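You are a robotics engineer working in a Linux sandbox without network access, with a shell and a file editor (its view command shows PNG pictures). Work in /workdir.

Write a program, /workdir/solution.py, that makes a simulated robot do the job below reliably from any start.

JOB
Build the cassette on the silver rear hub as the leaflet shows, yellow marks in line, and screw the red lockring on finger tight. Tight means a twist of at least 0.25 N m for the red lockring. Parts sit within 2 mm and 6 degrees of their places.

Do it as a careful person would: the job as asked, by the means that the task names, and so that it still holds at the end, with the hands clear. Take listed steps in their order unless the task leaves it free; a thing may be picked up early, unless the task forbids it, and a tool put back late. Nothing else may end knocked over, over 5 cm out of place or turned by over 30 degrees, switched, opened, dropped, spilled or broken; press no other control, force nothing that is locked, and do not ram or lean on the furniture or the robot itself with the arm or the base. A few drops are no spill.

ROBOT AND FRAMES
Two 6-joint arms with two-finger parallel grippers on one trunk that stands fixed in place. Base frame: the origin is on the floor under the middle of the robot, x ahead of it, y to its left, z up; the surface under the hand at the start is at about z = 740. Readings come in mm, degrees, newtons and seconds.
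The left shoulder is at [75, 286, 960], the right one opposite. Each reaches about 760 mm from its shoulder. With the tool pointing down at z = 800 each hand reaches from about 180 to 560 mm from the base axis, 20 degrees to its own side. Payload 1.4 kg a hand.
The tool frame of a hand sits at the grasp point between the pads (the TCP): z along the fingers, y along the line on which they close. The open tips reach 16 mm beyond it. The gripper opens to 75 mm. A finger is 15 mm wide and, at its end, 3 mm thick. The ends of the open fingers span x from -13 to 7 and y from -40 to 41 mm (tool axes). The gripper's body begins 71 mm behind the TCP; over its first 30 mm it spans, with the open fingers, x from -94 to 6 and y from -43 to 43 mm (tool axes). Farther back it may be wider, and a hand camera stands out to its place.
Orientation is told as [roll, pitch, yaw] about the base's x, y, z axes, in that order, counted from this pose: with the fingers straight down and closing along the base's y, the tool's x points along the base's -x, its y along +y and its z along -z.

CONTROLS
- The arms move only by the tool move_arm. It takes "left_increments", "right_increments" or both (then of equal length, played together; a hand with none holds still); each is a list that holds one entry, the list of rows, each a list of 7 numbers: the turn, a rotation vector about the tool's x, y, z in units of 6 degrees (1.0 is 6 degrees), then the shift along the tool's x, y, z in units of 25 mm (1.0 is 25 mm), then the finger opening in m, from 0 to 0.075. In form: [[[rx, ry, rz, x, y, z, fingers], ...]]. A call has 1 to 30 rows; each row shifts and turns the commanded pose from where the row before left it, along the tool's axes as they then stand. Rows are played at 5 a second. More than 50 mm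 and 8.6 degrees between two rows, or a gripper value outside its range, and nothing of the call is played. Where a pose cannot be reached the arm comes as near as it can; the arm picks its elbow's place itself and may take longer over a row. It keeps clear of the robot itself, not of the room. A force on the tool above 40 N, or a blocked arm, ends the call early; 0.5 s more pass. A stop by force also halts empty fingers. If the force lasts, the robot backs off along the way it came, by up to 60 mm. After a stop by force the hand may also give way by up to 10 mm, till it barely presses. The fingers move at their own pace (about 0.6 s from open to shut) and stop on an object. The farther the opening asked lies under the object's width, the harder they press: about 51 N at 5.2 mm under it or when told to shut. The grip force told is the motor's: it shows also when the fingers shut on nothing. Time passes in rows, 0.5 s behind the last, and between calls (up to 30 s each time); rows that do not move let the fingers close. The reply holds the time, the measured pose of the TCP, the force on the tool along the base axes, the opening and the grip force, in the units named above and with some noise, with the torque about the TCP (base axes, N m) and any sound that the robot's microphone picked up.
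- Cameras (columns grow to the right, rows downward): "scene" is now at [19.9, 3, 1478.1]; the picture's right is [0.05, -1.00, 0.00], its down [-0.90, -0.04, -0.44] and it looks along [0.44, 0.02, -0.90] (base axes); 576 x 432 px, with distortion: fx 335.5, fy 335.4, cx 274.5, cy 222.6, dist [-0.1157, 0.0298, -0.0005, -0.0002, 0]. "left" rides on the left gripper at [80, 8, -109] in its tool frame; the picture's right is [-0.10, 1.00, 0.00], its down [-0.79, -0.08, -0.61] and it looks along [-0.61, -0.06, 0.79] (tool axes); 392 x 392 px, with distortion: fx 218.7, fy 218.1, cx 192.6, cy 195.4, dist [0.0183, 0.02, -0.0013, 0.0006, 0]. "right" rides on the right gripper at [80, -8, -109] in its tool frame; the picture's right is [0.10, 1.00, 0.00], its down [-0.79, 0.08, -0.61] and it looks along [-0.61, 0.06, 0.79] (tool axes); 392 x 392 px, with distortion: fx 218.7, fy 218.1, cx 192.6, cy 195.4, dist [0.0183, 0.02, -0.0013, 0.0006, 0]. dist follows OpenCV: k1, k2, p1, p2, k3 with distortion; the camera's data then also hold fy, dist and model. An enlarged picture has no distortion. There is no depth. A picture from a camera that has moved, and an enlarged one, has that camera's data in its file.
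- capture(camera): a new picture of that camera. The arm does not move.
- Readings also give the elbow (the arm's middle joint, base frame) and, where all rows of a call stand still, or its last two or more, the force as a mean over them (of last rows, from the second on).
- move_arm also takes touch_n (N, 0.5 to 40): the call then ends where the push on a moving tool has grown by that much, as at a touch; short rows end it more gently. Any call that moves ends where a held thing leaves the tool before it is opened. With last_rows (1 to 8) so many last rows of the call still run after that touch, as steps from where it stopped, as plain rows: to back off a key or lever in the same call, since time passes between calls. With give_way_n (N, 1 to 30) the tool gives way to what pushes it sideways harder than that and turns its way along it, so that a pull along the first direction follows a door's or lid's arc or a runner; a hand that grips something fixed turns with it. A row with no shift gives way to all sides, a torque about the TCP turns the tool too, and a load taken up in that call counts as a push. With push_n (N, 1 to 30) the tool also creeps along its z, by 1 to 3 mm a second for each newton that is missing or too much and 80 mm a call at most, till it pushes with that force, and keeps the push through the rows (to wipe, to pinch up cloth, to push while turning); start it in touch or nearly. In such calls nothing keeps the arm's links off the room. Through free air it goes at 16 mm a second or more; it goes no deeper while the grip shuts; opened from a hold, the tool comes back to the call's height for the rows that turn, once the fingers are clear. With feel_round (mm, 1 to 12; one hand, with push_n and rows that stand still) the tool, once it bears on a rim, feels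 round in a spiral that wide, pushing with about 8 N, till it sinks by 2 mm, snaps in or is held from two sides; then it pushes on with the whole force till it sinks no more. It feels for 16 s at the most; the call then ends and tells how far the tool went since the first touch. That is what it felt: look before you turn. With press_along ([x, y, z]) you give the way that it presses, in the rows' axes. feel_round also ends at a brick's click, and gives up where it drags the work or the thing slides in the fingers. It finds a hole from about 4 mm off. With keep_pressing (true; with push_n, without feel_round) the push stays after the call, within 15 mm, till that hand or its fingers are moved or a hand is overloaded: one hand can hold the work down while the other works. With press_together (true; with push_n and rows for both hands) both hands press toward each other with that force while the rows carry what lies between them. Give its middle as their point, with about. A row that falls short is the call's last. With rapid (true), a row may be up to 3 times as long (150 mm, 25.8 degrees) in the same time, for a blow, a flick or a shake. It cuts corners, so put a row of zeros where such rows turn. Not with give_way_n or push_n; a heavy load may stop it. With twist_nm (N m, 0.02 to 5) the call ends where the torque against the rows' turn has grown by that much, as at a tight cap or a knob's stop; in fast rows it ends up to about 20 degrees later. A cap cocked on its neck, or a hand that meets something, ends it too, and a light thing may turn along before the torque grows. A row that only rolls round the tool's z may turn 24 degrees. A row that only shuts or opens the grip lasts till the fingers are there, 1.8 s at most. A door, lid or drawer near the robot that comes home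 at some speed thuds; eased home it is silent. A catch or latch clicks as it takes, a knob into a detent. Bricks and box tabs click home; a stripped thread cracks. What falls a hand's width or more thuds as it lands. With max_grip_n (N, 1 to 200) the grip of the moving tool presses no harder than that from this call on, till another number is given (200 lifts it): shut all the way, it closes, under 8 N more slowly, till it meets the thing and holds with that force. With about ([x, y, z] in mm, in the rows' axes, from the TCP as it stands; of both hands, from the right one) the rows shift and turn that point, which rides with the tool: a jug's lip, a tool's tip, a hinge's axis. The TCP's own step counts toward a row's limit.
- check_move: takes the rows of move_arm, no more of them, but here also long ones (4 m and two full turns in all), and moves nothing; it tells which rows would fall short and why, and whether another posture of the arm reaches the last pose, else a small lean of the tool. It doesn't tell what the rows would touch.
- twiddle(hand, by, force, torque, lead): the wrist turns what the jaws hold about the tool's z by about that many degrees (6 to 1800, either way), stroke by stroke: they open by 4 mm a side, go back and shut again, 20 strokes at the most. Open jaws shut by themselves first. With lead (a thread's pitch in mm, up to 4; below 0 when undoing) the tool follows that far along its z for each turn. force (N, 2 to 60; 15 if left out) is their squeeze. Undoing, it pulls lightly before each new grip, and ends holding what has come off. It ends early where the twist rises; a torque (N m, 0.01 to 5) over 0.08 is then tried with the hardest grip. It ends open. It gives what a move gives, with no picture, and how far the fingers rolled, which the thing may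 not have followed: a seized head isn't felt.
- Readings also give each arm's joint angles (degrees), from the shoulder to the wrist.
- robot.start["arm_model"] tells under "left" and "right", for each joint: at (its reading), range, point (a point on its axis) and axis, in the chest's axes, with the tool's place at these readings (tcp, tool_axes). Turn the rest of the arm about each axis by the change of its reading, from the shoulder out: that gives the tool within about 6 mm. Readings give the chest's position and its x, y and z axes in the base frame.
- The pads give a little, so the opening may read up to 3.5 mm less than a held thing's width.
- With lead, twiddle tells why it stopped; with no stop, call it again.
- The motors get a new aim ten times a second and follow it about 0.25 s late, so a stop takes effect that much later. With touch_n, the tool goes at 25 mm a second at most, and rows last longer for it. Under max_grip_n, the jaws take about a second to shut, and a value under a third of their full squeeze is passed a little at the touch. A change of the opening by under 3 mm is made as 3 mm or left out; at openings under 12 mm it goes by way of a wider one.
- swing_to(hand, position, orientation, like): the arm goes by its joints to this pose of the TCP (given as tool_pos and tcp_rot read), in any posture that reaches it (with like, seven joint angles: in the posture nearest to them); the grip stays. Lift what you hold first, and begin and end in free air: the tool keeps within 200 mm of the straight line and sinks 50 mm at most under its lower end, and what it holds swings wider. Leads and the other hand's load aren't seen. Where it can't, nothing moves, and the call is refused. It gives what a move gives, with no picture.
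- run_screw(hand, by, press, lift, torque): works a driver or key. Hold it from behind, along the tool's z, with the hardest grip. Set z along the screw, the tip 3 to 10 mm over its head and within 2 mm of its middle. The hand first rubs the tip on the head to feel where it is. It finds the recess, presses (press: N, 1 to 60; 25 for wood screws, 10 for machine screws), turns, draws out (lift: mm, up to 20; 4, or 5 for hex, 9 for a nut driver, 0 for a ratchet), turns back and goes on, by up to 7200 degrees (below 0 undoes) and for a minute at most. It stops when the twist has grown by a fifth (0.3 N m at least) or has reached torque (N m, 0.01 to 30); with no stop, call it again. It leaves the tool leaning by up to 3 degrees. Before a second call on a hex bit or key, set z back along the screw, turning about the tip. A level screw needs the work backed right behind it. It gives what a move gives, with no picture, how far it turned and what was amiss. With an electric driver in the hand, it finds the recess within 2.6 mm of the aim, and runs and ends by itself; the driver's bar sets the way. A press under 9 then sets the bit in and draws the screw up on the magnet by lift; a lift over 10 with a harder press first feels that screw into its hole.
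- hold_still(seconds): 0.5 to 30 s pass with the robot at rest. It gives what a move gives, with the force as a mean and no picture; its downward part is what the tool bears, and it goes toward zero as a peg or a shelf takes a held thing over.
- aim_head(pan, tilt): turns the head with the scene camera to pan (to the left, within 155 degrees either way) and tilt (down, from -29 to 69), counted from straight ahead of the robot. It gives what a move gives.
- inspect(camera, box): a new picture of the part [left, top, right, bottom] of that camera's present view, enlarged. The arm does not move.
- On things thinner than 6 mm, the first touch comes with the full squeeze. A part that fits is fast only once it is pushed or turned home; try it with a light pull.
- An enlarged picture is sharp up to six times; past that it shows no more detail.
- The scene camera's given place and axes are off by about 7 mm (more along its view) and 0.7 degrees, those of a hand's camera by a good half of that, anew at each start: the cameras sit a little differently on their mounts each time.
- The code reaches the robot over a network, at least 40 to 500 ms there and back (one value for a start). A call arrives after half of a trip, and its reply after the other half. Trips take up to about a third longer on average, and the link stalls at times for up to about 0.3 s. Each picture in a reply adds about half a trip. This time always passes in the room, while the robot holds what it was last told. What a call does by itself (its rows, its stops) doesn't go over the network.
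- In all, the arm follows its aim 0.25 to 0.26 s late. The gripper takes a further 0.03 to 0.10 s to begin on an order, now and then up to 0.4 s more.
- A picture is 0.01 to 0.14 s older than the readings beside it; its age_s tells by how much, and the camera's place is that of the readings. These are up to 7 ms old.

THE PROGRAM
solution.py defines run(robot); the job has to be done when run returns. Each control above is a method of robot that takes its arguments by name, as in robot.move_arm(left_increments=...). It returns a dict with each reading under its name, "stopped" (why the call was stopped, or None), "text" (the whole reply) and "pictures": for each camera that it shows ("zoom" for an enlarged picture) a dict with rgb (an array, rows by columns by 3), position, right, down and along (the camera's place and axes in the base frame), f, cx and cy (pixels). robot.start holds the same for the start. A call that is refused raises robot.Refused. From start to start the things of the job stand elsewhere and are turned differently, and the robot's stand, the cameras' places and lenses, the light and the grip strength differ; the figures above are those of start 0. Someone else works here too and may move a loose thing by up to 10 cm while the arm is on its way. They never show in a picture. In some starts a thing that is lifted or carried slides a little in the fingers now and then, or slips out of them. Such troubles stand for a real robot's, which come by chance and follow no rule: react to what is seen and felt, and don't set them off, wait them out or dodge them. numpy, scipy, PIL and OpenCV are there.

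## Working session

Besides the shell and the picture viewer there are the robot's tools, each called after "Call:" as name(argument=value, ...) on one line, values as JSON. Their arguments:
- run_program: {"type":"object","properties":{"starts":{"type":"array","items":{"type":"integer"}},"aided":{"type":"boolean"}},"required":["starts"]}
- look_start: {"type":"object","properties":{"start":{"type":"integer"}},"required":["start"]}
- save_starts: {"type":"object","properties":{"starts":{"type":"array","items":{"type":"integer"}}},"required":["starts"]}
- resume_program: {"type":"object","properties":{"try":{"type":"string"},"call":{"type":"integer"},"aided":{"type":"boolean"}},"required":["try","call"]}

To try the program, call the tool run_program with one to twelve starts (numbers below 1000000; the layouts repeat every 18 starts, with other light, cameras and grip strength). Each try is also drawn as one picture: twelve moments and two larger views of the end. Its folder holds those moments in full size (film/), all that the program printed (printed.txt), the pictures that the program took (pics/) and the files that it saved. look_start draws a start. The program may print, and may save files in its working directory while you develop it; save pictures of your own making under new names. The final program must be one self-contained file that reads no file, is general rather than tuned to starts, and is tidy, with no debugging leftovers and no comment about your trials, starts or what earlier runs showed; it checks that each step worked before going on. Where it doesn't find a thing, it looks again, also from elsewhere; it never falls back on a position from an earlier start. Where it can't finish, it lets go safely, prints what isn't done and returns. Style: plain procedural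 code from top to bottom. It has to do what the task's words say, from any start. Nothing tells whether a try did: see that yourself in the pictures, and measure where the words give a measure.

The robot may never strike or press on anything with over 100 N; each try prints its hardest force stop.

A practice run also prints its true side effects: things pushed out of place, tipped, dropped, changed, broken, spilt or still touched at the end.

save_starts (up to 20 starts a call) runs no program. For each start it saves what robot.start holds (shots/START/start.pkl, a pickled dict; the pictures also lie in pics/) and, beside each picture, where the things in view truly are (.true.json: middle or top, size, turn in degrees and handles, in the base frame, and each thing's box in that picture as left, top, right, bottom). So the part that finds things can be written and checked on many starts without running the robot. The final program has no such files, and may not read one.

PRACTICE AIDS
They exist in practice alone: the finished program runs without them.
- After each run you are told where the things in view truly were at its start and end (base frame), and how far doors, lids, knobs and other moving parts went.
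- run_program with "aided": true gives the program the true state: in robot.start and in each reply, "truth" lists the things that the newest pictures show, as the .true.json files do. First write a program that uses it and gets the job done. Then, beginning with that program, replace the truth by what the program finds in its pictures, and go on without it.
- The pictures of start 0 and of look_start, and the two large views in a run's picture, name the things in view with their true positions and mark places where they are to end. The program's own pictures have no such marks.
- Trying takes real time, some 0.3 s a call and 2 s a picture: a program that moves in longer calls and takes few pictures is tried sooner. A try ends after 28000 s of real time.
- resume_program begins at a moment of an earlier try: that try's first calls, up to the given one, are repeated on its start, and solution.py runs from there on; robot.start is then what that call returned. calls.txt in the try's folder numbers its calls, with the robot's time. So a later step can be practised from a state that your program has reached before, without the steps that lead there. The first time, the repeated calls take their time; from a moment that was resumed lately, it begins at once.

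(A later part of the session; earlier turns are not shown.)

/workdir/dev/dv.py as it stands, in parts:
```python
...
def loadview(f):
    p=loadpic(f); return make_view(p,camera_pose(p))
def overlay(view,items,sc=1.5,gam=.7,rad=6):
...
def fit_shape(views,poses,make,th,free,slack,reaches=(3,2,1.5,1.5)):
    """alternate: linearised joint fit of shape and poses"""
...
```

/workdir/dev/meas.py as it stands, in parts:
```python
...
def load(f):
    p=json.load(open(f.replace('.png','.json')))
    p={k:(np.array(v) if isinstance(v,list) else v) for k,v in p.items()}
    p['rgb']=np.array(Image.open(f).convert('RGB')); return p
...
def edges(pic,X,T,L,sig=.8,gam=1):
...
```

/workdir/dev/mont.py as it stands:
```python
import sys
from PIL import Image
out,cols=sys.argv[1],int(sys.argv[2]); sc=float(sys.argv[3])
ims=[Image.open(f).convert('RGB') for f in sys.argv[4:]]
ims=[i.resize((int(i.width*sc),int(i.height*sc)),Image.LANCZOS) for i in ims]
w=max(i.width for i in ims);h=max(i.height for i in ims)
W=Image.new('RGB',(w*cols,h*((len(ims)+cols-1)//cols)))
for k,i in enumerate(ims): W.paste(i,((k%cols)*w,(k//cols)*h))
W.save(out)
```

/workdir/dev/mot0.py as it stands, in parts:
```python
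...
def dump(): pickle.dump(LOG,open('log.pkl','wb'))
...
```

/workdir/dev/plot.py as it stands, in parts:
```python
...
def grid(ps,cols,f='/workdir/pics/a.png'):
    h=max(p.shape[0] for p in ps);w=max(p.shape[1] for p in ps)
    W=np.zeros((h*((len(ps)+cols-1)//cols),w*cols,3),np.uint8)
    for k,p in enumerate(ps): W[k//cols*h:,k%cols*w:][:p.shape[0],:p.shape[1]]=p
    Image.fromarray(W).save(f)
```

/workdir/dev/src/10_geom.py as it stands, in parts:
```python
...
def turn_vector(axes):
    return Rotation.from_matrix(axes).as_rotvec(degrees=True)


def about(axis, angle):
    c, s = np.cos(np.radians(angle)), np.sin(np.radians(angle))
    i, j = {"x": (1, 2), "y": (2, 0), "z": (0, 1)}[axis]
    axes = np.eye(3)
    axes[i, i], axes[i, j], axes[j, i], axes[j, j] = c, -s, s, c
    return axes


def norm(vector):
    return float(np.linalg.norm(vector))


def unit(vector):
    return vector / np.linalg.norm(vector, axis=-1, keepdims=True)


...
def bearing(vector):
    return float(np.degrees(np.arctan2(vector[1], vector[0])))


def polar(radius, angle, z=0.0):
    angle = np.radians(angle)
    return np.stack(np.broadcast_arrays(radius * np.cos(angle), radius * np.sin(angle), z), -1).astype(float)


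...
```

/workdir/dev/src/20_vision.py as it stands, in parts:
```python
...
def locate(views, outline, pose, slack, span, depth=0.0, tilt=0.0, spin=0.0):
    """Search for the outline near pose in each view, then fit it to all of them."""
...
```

View /workdir/pics/a.png

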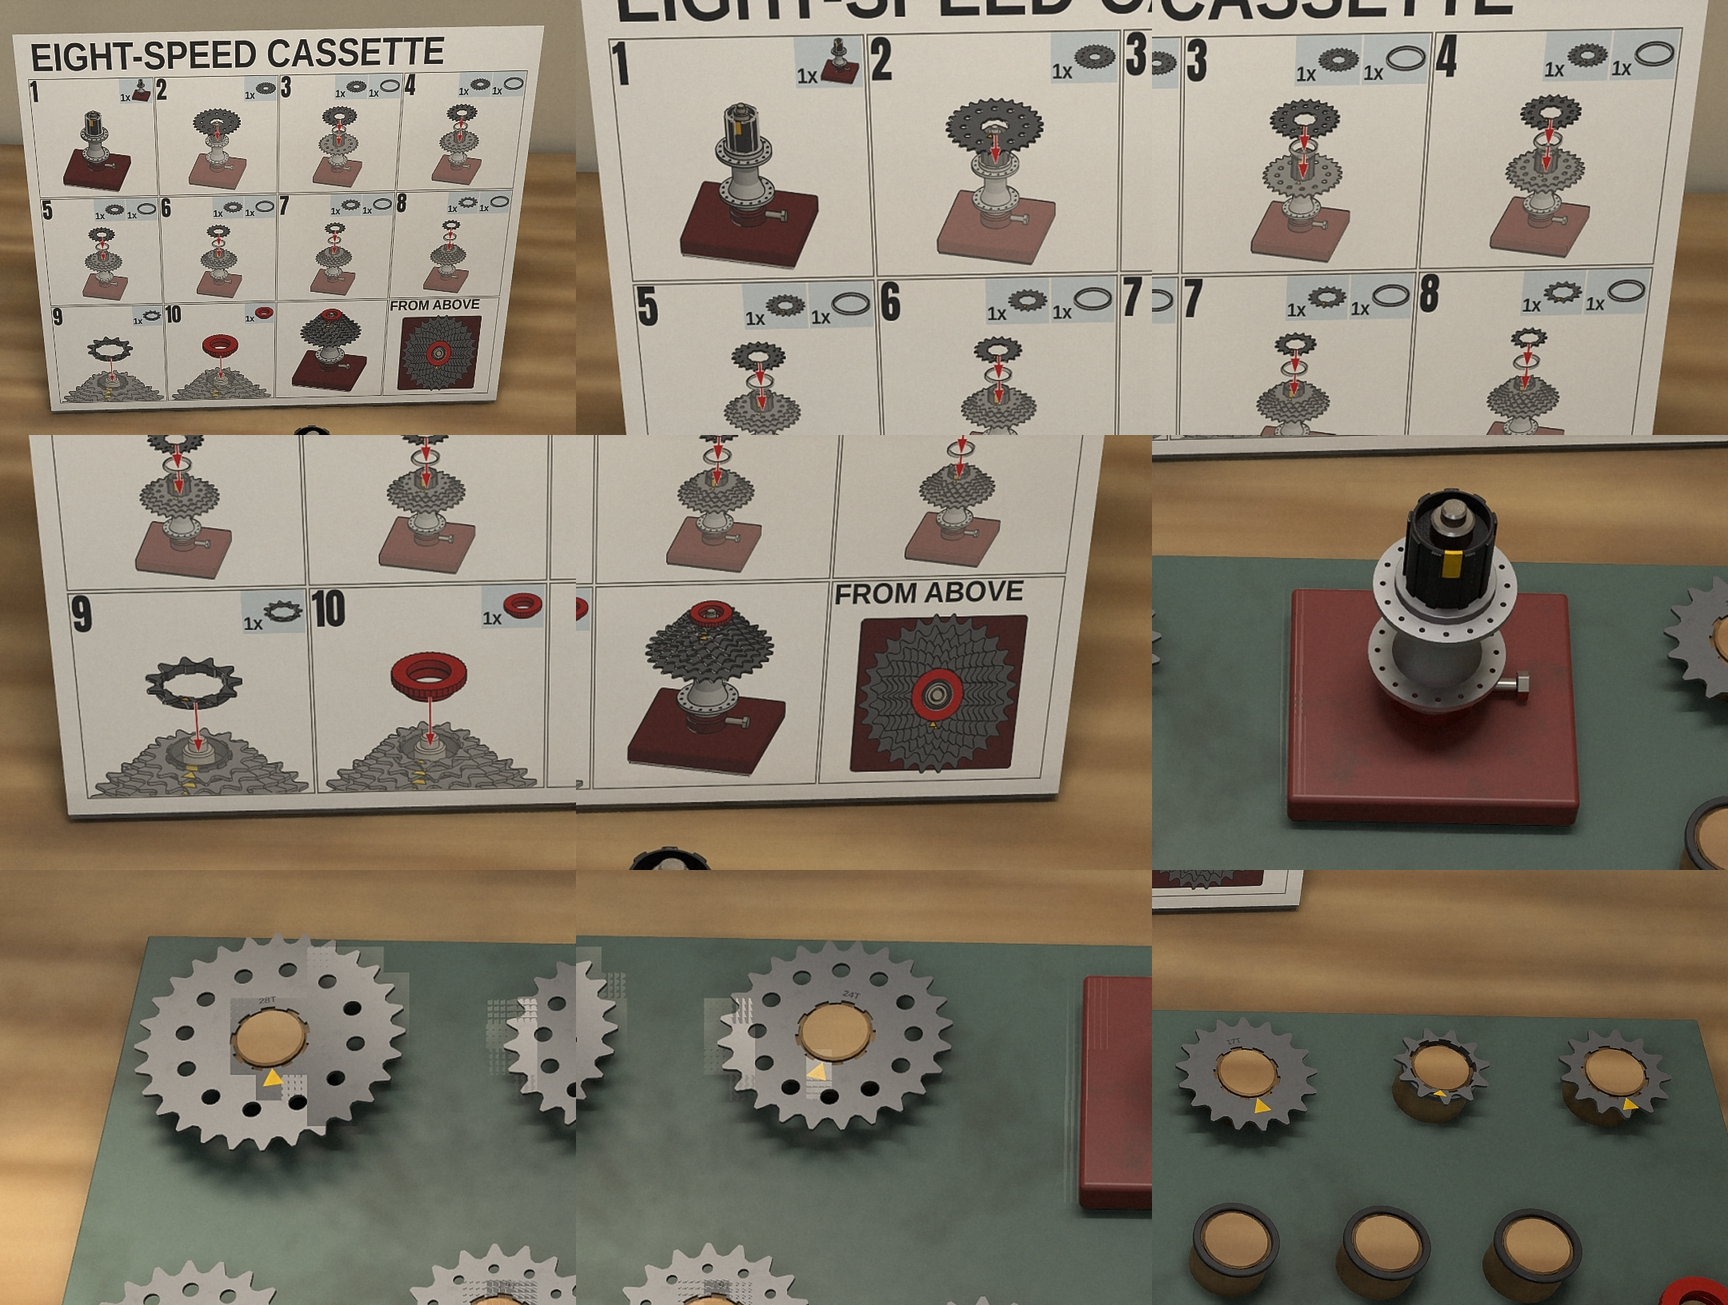

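```bash
cd /workdir; P=runs/007_start13/pics; python3 dev/mont.py pics/a.png 4 1.1 $P/009_zoom.png $P/017_zoom.png $P/024_zoom.png $P/061_zoom.png $P/069_zoom.png $P/076_zoom.png $P/084_zoom.png $P/091_zoom.png $P/098_zoom.png $P/105_zoom.png $P/112_zoom.png $P/052_zoom.png; python3 - <<'E'
import pickle,glob,numpy as np
for f in sorted(glob.glob('shots/*/start.pkl'))[:18]:
    s=pickle.load(open(f,'rb')); print(f,s['chest position'],np.round(s['chest axes'][0],3),s['head pan, tilt'],s['left_tool_pos'],s['right_tool_pos'])
print(s.keys())
E
```

```text
shots/0/start.pkl [-0.0, 0.0, 960.1] [1. 0. 0.] [2.6, 63.7] [262.9, 73.4, 987.4] [307.2, -139.6, 990.7]
shots/1/start.pkl [-0.0, -0.1, 960.1] [1. 0. 0.] [3.2, 60.1] [266.5, 61.8, 987.9] [287.8, -168.5, 987.5]
shots/10/start.pkl [-0.1, 0.0, 960.1] [1. 0. 0.] [5.1, 51.7] [298.6, 145.9, 1026.5] [266.3, -458.6, 985.7]
shots/11/start.pkl [0.2, -0.0, 960.0] [1. 0. 0.] [-8.9, 62.8] [262.3, 81.7, 987.8] [226.0, -499.1, 986.8]
shots/12/start.pkl [0.2, -0.0, 960.3] [1. 0. 0.] [-7.0, 60.7] [270.3, 19.5, 989.8] [308.2, -246.7, 987.7]
shots/13/start.pkl [0.0, -0.1, 960.1] [1. 0. 0.] [19.1, 64.5] [326.4, 220.6, 987.7] [286.2, -429.0, 984.8]
shots/14/start.pkl [0.1, 0.1, 959.9] [1. 0. 0.] [-1.5, 68.4] [289.2, 423.7, 986.2] [228.0, -494.6, 1032.9]
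shots/15/start.pkl [0.0, -0.0, 960.3] [1. 0. 0.] [-3.1, 61.4] [270.5, 31.2, 987.8] [333.7, -209.4, 987.4]
shots/16/start.pkl [0.1, -0.1, 960.0] [1. 0. 0.] [-4.0, 59.9] [272.0, 30.7, 988.6] [205.2, -516.7, 986.8]
shots/17/start.pkl [0.2, -0.0, 960.0] [1. 0. 0.] [4.7, 48.6] [274.3, 445.7, 984.9] [249.4, -478.0, 985.7]
shots/2/start.pkl [-0.1, -0.0, 959.9] [1. 0. 0.] [-1.7, 63.4] [266.3, 64.7, 987.9] [342.9, -241.3, 987.7]
shots/3/start.pkl [0.1, -0.3, 960.1] [1. 0. 0.] [13.8, 64.0] [293.1, 157.9, 987.9] [281.7, -431.0, 984.7]
shots/4/start.pkl [-0.0, 0.1, 959.9] [1. 0. 0.] [9.1, 63.7] [289.1, 165.8, 987.8] [301.4, -141.3, 988.1]
shots/5/start.pkl [-0.0, 0.1, 960.0] [1. 0. 0.] [0.1, 63.4] [304.9, 133.1, 987.4] [281.3, -179.1, 1010.3]
shots/6/start.pkl [-0.0, 0.0, 960.2] [1. 0. 0.] [1.0, 61.8] [287.4, 423.3, 984.5] [230.4, -495.9, 986.4]
shots/7/start.pkl [0.1, 0.1, 960.1] [1. 0. 0.] [-7.7, 63.8] [292.0, 420.3, 983.5] [225.8, -499.8, 986.1]
shots/8/start.pkl [-0.1, -0.3, 960.1] [1. 0. 0.] [1.2, 58.9] [312.9, 114.9, 988.5] [267.3, -459.4, 986.2]
shots/9/start.pkl [0.1, 0.1, 960.0] [1. 0. 0.] [-3.8, 67.8] [274.5, 446.5, 1025.4] [249.4, -478.5, 986.9]
dict_keys(['stopped', 'text', 'clock', 'left_tool_pos', 'left_tcp_rot', 'left_wrist_force', 'left_torque', 'left_width', 'left_grip_force', 'left_joint angles', 'left_elbow', 'right_tool_pos', 'right_tcp_rot', 'right_wrist_force', 'right_torque', 'right_width', 'right_grip_force', 'right_joint angles', 'right_elbow', 'chest position', 'chest axes', 'head pan, tilt', 'pictures', 'arm_model'])
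```

View /workdir/pics/a.png

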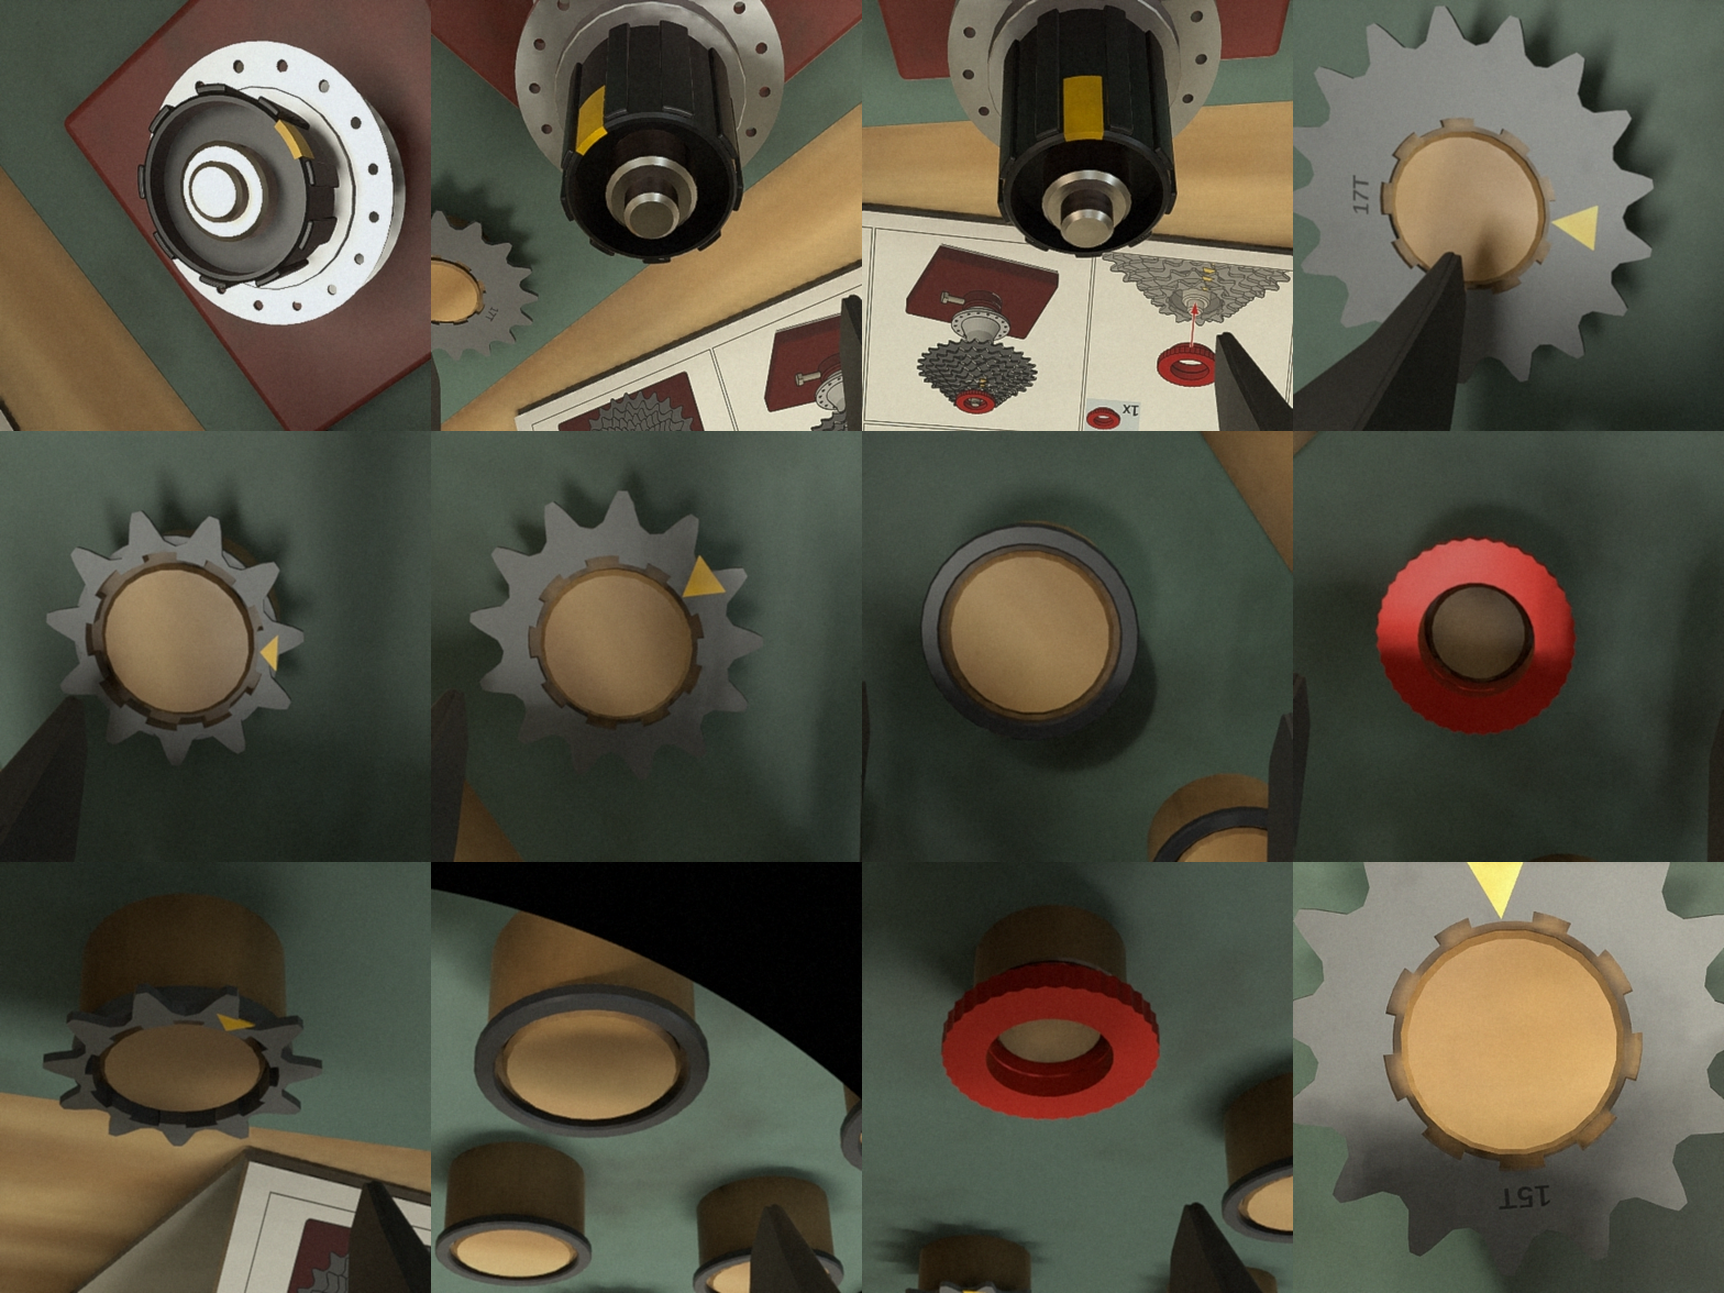

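```bash
cd /workdir; cat > dev/src/30_shapes.py <<'E'
# ---------------------------------------------------------------- the shapes of the things
# A part's frame lies in the middle of its top face, with z up and x toward its yellow mark.
# The hub's frame lies in the middle of the freehub's top rim, with x toward its yellow stripe.

SPROCKETS = (28, 24, 21, 19, 17, 15, 13, 11)
LIGHTENING_HOLES = {28: (37.7, 4.0), 24: (33.67, 4.0), 21: (30.64, 3.3), 19: (28.6, 2.2)}
LEAFLET_ORDER = [28] + [kind for teeth in SPROCKETS[1:-1] for kind in ("spacer", teeth)] + [11, "lockring"]
FREEHUB_LENGTH = 33.5
RIB_RADIUS = 17.05
RIBS = [(22.5, 7.3)] + [(middle, 9.8) for middle in range(60, 301, 40)] + [(337.5, 7.3)]


def name_of(kind):
    return f"{kind}-tooth sprocket" if kind in SPROCKETS else kind


def pitch_radius(teeth):
    return 6.35 / np.sin(np.pi / teeth)


def radius_of(kind):
    return {"spacer": 21.5, "lockring": 20.0}.get(kind) or pitch_radius(kind) + 2


def height_of(kind):
    return {"spacer": 3.0, "lockring": 10.0, 11: 5.0}.get(kind, 2.0)


def segment(a, b, count, weight=1.0):
    a, b = np.asarray(a, float), np.asarray(b, float)
    points = a + (b - a) * (np.arange(count)[:, None] + 0.5) / count
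    return np.column_stack([points, np.tile(unit(b - a), (count, 1)), np.full(count, weight)])


def arc(radius, z, count, weight=1.0, middle=0.0, half=180.0, centre=(0, 0, 0)):
    angles = middle + half * ((np.arange(count) + 0.5) * 2 / count - 1)
    return np.column_stack([polar(radius, angles, z) + centre, polar(1, angles + 90), np.full(count, weight)])


def flanks(eye, radius, top, bottom, count):
    """The two side lines of an upright cylinder."""
    half = np.degrees(np.arccos(min(radius / max(norm(eye[:2]), 1e-6), 1)))
    return np.vstack([segment(polar(radius, bearing(eye) + a, top), polar(radius, bearing(eye) + a, bottom), count)
                      for a in (-half, half)])


def behind_cylinder(points, eye, radius, top, bottom):
    """Which points are hidden from the eye by an upright cylinder round the z axis."""
    sight = eye - points
    rise = np.where(np.abs(sight[:, 2]) < 1e-6, 1e-6, sight[:, 2])
    ends = np.sort([(bottom - points[:, 2]) / rise, (top - points[:, 2]) / rise], axis=0).clip(0, 1)
    closest = -(points[:, :2] * sight[:, :2]).sum(1) / ((sight[:, :2] ** 2).sum(1) + 1e-9)
    nearest = points[:, :2] + sight[:, :2] * closest.clip(ends[0], ends[1])[:, None]
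    return (ends[1] - ends[0] > 1e-3) & (np.linalg.norm(nearest, axis=1) < radius)


def without(edges, hidden):
    return np.column_stack([edges[:, :6], edges[:, 6] * ~hidden])


def sprocket_outline(teeth):
    pitch = 360 / teeth
    angles = 90 + pitch * (0.5 + np.arange(teeth)[:, None] + [-0.305, -0.075, 0.075, 0.305, 0.5])
    corners = polar(pitch_radius(teeth) + np.array([-3.5, 2, 2, -3.5, -4.45]), angles)
    if teeth == 11:
        corners[:, [0, 3]] += 0.25 * (corners[:, [1, 2]] - corners[:, [0, 3]])
    rim = [segment(tooth[a], tooth[a + 1], count) for tooth in corners for a, count in ((0, 3), (1, 1), (2, 3))]
    if teeth > 11:
        rim += [segment(tooth[3], tooth[4], 1) for tooth in corners]
        rim += [segment(tooth[4], after[0], 1) for tooth, after in zip(corners, np.roll(corners, -1, 0))]
    if teeth in LIGHTENING_HOLES:
        circle, radius = LIGHTENING_HOLES[teeth]
        rim += [arc(radius, 0, 8, centre=polar(circle, angle))[::-1] * [1, 1, 1, -1, -1, -1, 1]
                for angle in range(15, 360, 30)]
    rim = np.vstack(rim)
    tabs = np.vstack([arc(15.95, 0, 2, 1.0, angle, 7) for angle in range(0, 360, 40)]) * [1, 1, 1, -1, -1, -1, 1]
    rim = np.vstack([rim, tabs])
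    outward = np.cross(rim[:, 3:6], UP)

    def outline(eye):
        facing = ((eye - rim[:, :3]) * outward).sum(1) > 0
        return np.column_stack([rim[:, :6], np.where(facing, 0.4, 1.0)])

    return outline


def ring_outline(outer, inner, thickness, depth):
    def outline(eye):
        near = bearing(eye)
        side = 1.0 if norm(eye[:2]) > 0.45 * eye[2] else 0.0
        return np.vstack([arc(outer, 0, 36, 1.0, near + 180, 90), arc(outer, 0, 36, 0.5, near, 90),
                          arc(outer, -thickness, 30, side, near, 75), arc(inner, 0, 30, 1.0, near, 90),
                          arc(inner, 0, 30, 0.5, near + 180, 90), arc(inner, -depth, 16, 0.5 * side, near + 180, 45)])

    return outline


def part_outline(kind):
    if kind == "spacer":
        return ring_outline(21.5, 17.75, 3.0, 3.0)
    if kind == "lockring":
        return ring_outline(19.8, 11.0, 4.0, 4.0)
    return sprocket_outline(kind)
E
cat > /tmp/a.py <<'E'
exec(open('dev/dv.py').read())
P='runs/007_start13/pics/'
hub=np.array([435,95,0.])
T={61:(17,(30,-140,771),-76),69:(11,(35,-243,774),-102),76:(13,(35,-335,771),-81),84:('spacer',(-75,-200,774),0),91:('lockring',(-110,-350,771),0),98:(11,(35,-243,774),-102),105:('spacer',(-75,-200,774),0),112:('lockring',(-110,-350,771),0)}
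ims=[];R={}
for k,(kind,p,yaw) in T.items():
    v=loadview(P+f'{k:03d}_zoom.png'); t=time.time()
    pose,sh=locate([v],part_outline(kind),(hub+p,about('z',yaw-90)),[10,10,10,5,5,5],25,depth=8,tilt=5,spin=5 if kind in SPROCKETS else 0)
    print(k,kind,pose[0]-hub-p,turn_vector(pose[1]@about('z',90-yaw)),round(sh,2),round(time.time()-t,1)); R[k]=(v,pose)
    ims.append(overlay(v,[(part_outline(kind),pose)],1.1,rad=8))
grid(ims,4); pickle.dump(R,open('/tmp/parts.pkl','wb'))
E
python3 /tmp/a.py
```

```text
61 17 [6.09 0.39 8.57] [-1.74  2.05  2.75] 0.89 0.5
69 11 [ 5.98 -3.36  9.86] [-1.07  2.13  2.79] 0.85 0.3
76 13 [ 4.16 -4.24  9.61] [-0.95  2.31  2.81] 0.82 0.4
84 spacer [-0.43 -0.13 -0.27] [-0.02 -0.05 -0.  ] 0.03 0.1
91 lockring [ 3.65 -5.95  4.69] [1.84 0.11 0.  ] 0.55 0.2
98 11 [-3.63 -7.56  0.64] [-1.91  1.23  1.99] 0.88 0.3
105 spacer [ 5.96 -6.51 -4.02] [-2.33  0.96  0.  ] 0.7 0.1
112 lockring [-0.03 -5.69 -3.72] [-1.23  0.37 -0.  ] 0.54 0.3
```

View /workdir/pics/a.png

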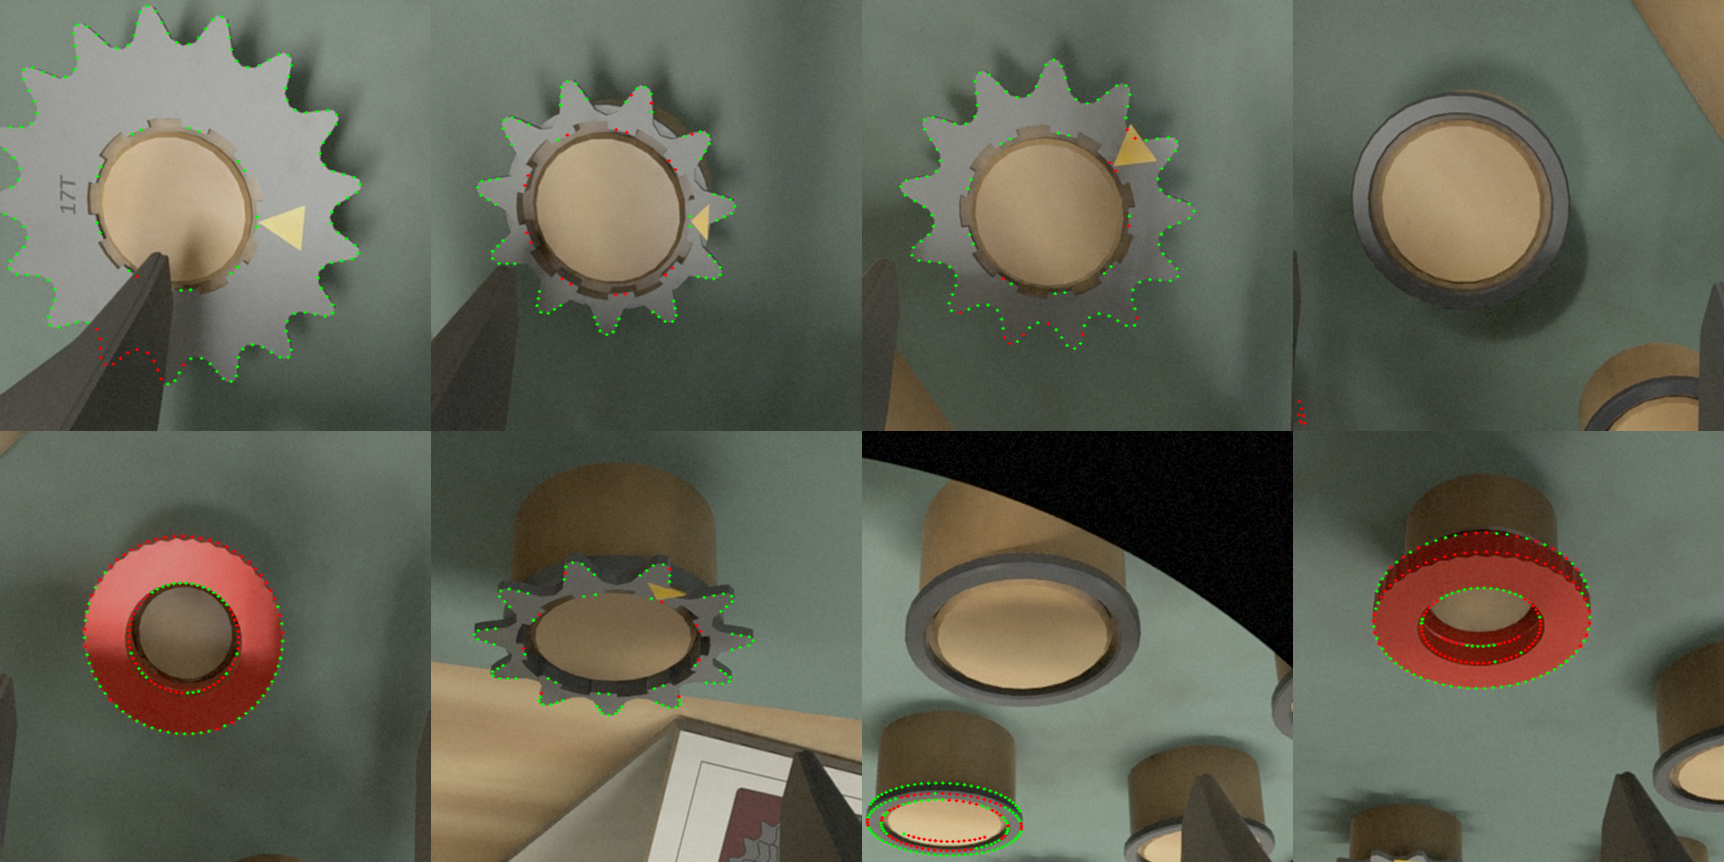

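```bash
cd /workdir; cat > /tmp/a.py <<'E'
exec(open('dev/dv.py').read())
P='runs/007_start13/pics/'
hub=np.array([435,95,0.])
R=pickle.load(open('/tmp/parts.pkl','rb'))
ims=[]
V=[R[84][0],R[105][0]]
ps=[locate([v],part_outline('spacer'),(hub+(-75,-125,774),about('z',-90)),[10,10,10,5,5,5],25,depth=8,tilt=5)[0] for v in V]
mk=lambda t:ring_outline(t['o'],t['i'],t['t'],t['d'])
th,ps=fit_shape(V,ps,mk,dict(o=21.5,i=17.75,t=3,d=3),['i','t','d'],[10,10,10,5,5,5])
ims+=[overlay(v,[(mk(th),p)],1.1,rad=8) for v,p in zip(V,ps)]
V=[R[91][0],R[112][0]]; ps=[R[91][1],R[112][1]]
th,ps=fit_shape(V,ps,mk,dict(o=19.8,i=11,t=4,d=4),['i','t','d'],[10,10,10,5,5,5],(5,4,3,2,1.5,1.5))
ims+=[overlay(v,[(mk(th),p)],1.1,rad=8) for v,p in zip(V,ps)]
fs,ps,t0=pickle.load(open('/tmp/hub.pkl','rb')); print(t0)
V=[loadview(f) for f in fs]
def mk(t):
    def o(eye):
        near=bearing(eye)
        top=[arc(t['ra'],t['za'],20,1),arc(t['ra2'],t['za2'],10,.5,near+180,70),arc(t['rn'],t['zn'],24,1),arc(t['ri'],0,40,.7),arc(t['ro'],0,40,1)]
        top=np.vstack(top); top=without(top,behind_cylinder(top[:,:3],eye,4.9,6,-1)&(top[:,2]<3))
        stripe=np.vstack([segment(polar(t['ro'],a*t['as'],0),polar(t['ro'],a*t['as'],t['zs']),6) for a in(-1,1)]+[arc(t['ro'],t['zs'],5,1,0,11)])
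        stripe=without(stripe,np.full(len(stripe),abs(near)>40))
        ribs=np.vstack([arc(t['rr'],t['zr'],3,1,m,h*.8) for m,h in RIBS])
        ribs=without(ribs,behind_cylinder(ribs[:,:3],eye,15.5,0,-30))
        low=np.vstack([arc(t['rf'],t['zf'],60),arc(t['rb'],t['zb'],40)]+[arc(t['h'],t['zf'],5,.7,centre=polar(t['rh'],a)) for a in np.arange(16)*22.5])
        low=without(low,behind_cylinder(low[:,:3],eye,17.3,0,-33)|behind_cylinder(low[:,:3],eye,20.,-33.7,-38)|behind_cylinder(low[:,:3],eye,5.2,6.5,0))
        return np.vstack([top,stripe,ribs,low])
    return o
th=dict(ra=4.1,za=6.5,ra2=5.1,za2=5.6,rn=7.5,zn=.5,ri=14.3,ro=15.65,zs=-12,rr=17.05,zr=-1,rf=29,zf=-39,rb=20.5,zb=-33.5,h=1.15,rh=25);th['as']=12.5
th,ps=fit_shape(V,ps,mk,th,[k for k in th if k!='rf'],[10,10,10,5,5,5],(4,3,2,1.5,1.5,1.5))
ims+=[overlay(v,[(mk(th),p)],1.1,rad=7,gam=.5) for v,p in zip(V[:5],ps)]+[overlay(V[5],[(mk(th),ps[5])],2.2,rad=7,gam=.5)[70:501,440:871]]
grid(ims,4)
for p in ps: print(p[0],turn_vector(p[1]@about('z',180)))
pickle.dump((fs,ps,th),open('/tmp/hub2.pkl','wb'))
E
python3 /tmp/a.py
```

```text
{'o': 21.5, 'i': 18.15, 't': 2.75, 'd': 3.01} share 0.77
{'o': 19.8, 'i': 11.69, 't': 4.54, 'd': 5.11} share 0.88
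{'ra': np.float64(5.113497389284737), 'za': np.float64(6.4756495879251315), 'rn': np.float64(8.567005444535233), 'zn': np.float64(0.3281888708703837), 'ri': np.float64(14.913503556735453), 'rf': 29.0, 'zf': np.float64(-38.74679485541854), 'h': np.float64(1.1312622921176412), 'rh': np.float64(24.96575808529154), 'ah': 0.0}
{'ra': 4.07, 'za': 8.21, 'ra2': 4.85, 'za2': 7.42, 'rn': 7.52, 'zn': 2.29, 'ri': 14.57, 'ro': 15.48, 'zs': -12.36, 'rr': 17.29, 'zr': -0.91, 'rf': 29, 'zf': -38.04, 'rb': 20.48, 'zb': -33.65, 'h': 1.09, 'rh': 24.93, 'as': 12.48} share 0.85
[432.69  92.71 872.41] [ 1.55  2.28 -1.76]
[434.55  96.78 875.54] [ 2.35  1.52 -1.43]
[432.09  96.16 878.98] [ 2.24 -0.36 -3.33]
[436.75  -7.48 871.95] [-0.7   3.12 -3.99]
[433.5  -11.08 873.38] [-1.48  2.76 -4.02]
[546.33 -58.55 879.83] [ 0.16 -0.44 -0.29]
```

View /workdir/pics/a.png

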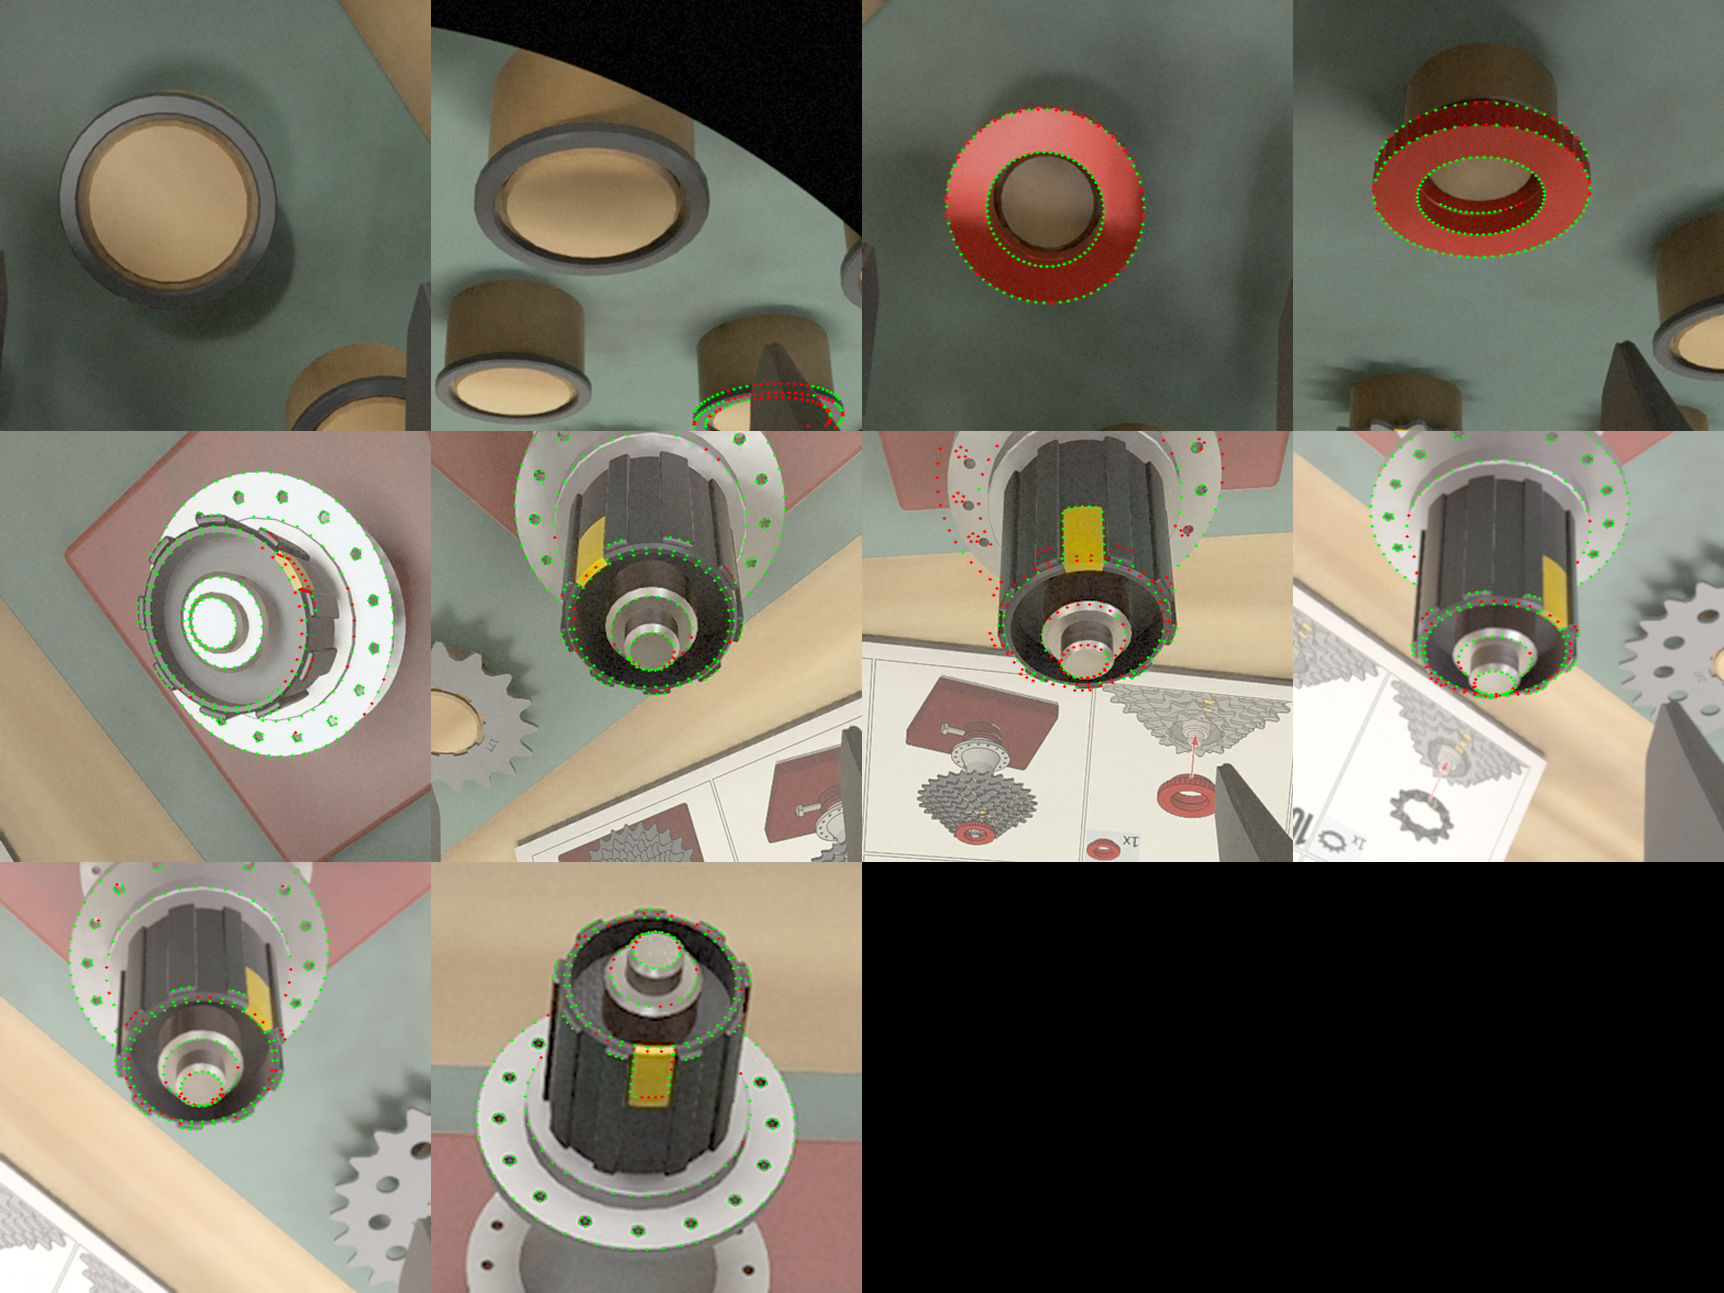

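```bash
cd /workdir; cat > /tmp/a.py <<'E'
exec(open('dev/dv.py').read())
hub=np.array([435,95,0.])
R=pickle.load(open('/tmp/parts.pkl','rb'))
ims=[]
V=[R[84][0],R[105][0]]
ps=[locate([v],part_outline('spacer'),(hub+(-160,-200,774),about('z',-90)),[10,10,10,5,5,5],25,depth=8,tilt=5)[0] for v in V]
print(ps[0][0]-hub,ps[1][0]-hub)
mk=lambda t:ring_outline(t['o'],t['i'],t['t'],t['d'])
th,ps=fit_shape(V,ps,mk,dict(o=21.5,i=17.75,t=3,d=3),['i','t','d'],[10,10,10,5,5,5])
ims+=[overlay(v,[(mk(th),p)],1.1,rad=8) for v,p in zip(V,ps)]
fs,ps,th=pickle.load(open('/tmp/hub2.pkl','rb'))
V=[loadview(f) for f in fs]
def mk(t):
    def o(eye):
        near=bearing(eye)
        top=[arc(t['ra'],t['za'],20,1),arc(t['ra2'],t['za2'],10,.5,near+180,70),arc(t['rn'],t['zn'],24,1),arc(t['ri'],0,40,.7),arc(t['ro'],0,40,1)]
        top=np.vstack(top); top=without(top,behind_cylinder(top[:,:3],eye,4.9,7.5,-1)&(top[:,2]<5))
        stripe=np.vstack([segment(polar(t['ro'],a*t['as'],0),polar(t['ro'],a*t['as'],t['zs']),6) for a in(-1,1)]+[arc(t['ro'],t['zs'],5,1,0,11)])
        stripe=without(stripe,np.full(len(stripe),abs(near)>40))
        ribs=np.vstack([arc(t['rr'],t['zr'],3,1,m,h*.8) for m,h in RIBS])
        ribs=without(ribs,behind_cylinder(ribs[:,:3],eye,15.5,0,-30))
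        low=np.vstack([arc(t['rf'],t['zf'],60),arc(t['rb'],t['zb'],40)]+[arc(t['h'],t['zf'],5,.7,centre=polar(t['rh'],a)) for a in np.arange(16)*22.5])
        low=without(low,behind_cylinder(low[:,:3],eye,17.3,0,-33)|behind_cylinder(low[:,:3],eye,20.,-33.7,-38)|behind_cylinder(low[:,:3],eye,5.2,6.5,0))
        return np.vstack([top,stripe,ribs,low])
    return o
th['zs']=-13.5
for it in range(2):
    ps=[locate([v],mk(th),p,[10,10,10,5,5,5],5,depth=8,tilt=5,spin=4)[0] for v,p in zip(V,ps)]
    th,ps=fit_shape(V,ps,mk,th,[k for k in th if k!='rf'],[10,10,10,5,5,5],(4,3,2,1.5,1.5,1.5))
ims+=[overlay(v,[(mk(th),p)],1.1,rad=7,gam=.5) for v,p in zip(V[:5],ps)]+[overlay(V[5],[(mk(th),ps[5])],2.2,rad=7,gam=.5)[70:501,440:871]]
grid(ims,4)
for p in ps: print(p[0],turn_vector(p[1]@about('z',180)))
pickle.dump((fs,ps,th),open('/tmp/hub3.pkl','wb'))
E
python3 /tmp/a.py
```

```text
[-154.19 -208.15  778.28] [-157.58 -210.09  772.19]
{'o': 21.5, 'i': 17.67, 't': 1.93, 'd': 1.87} share 0.85
{'ra': 4.06, 'za': 8.18, 'ra2': 4.85, 'za2': 7.44, 'rn': 7.52, 'zn': 2.26, 'ri': 14.58, 'ro': 15.47, 'zs': -15.15, 'rr': 17.3, 'zr': -0.88, 'rf': 29, 'zf': -38.01, 'rb': 20.47, 'zb': -33.62, 'h': 1.1, 'rh': 24.93, 'as': 13.24} share 0.9
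{'ra': 4.06, 'za': 8.18, 'ra2': 4.85, 'za2': 7.44, 'rn': 7.52, 'zn': 2.26, 'ri': 14.58, 'ro': 15.47, 'zs': -15.15, 'rr': 17.3, 'zr': -0.88, 'rf': 29, 'zf': -38.01, 'rb': 20.47, 'zb': -33.62, 'h': 1.1, 'rh': 24.93, 'as': 13.24} share 0.9
[432.7   92.7  872.41] [ 1.56  2.29 -1.77]
[434.55  96.77 875.53] [ 2.38  1.54 -1.43]
[438.06  96.81 873.75] [ 2.7   1.57 -0.83]
[436.76  -7.48 871.93] [-0.73  3.15 -4.  ]
[433.51 -11.07 873.36] [-1.51  2.79 -4.04]
[546.36 -58.57 879.8 ] [ 0.21 -0.4  -0.01]
```

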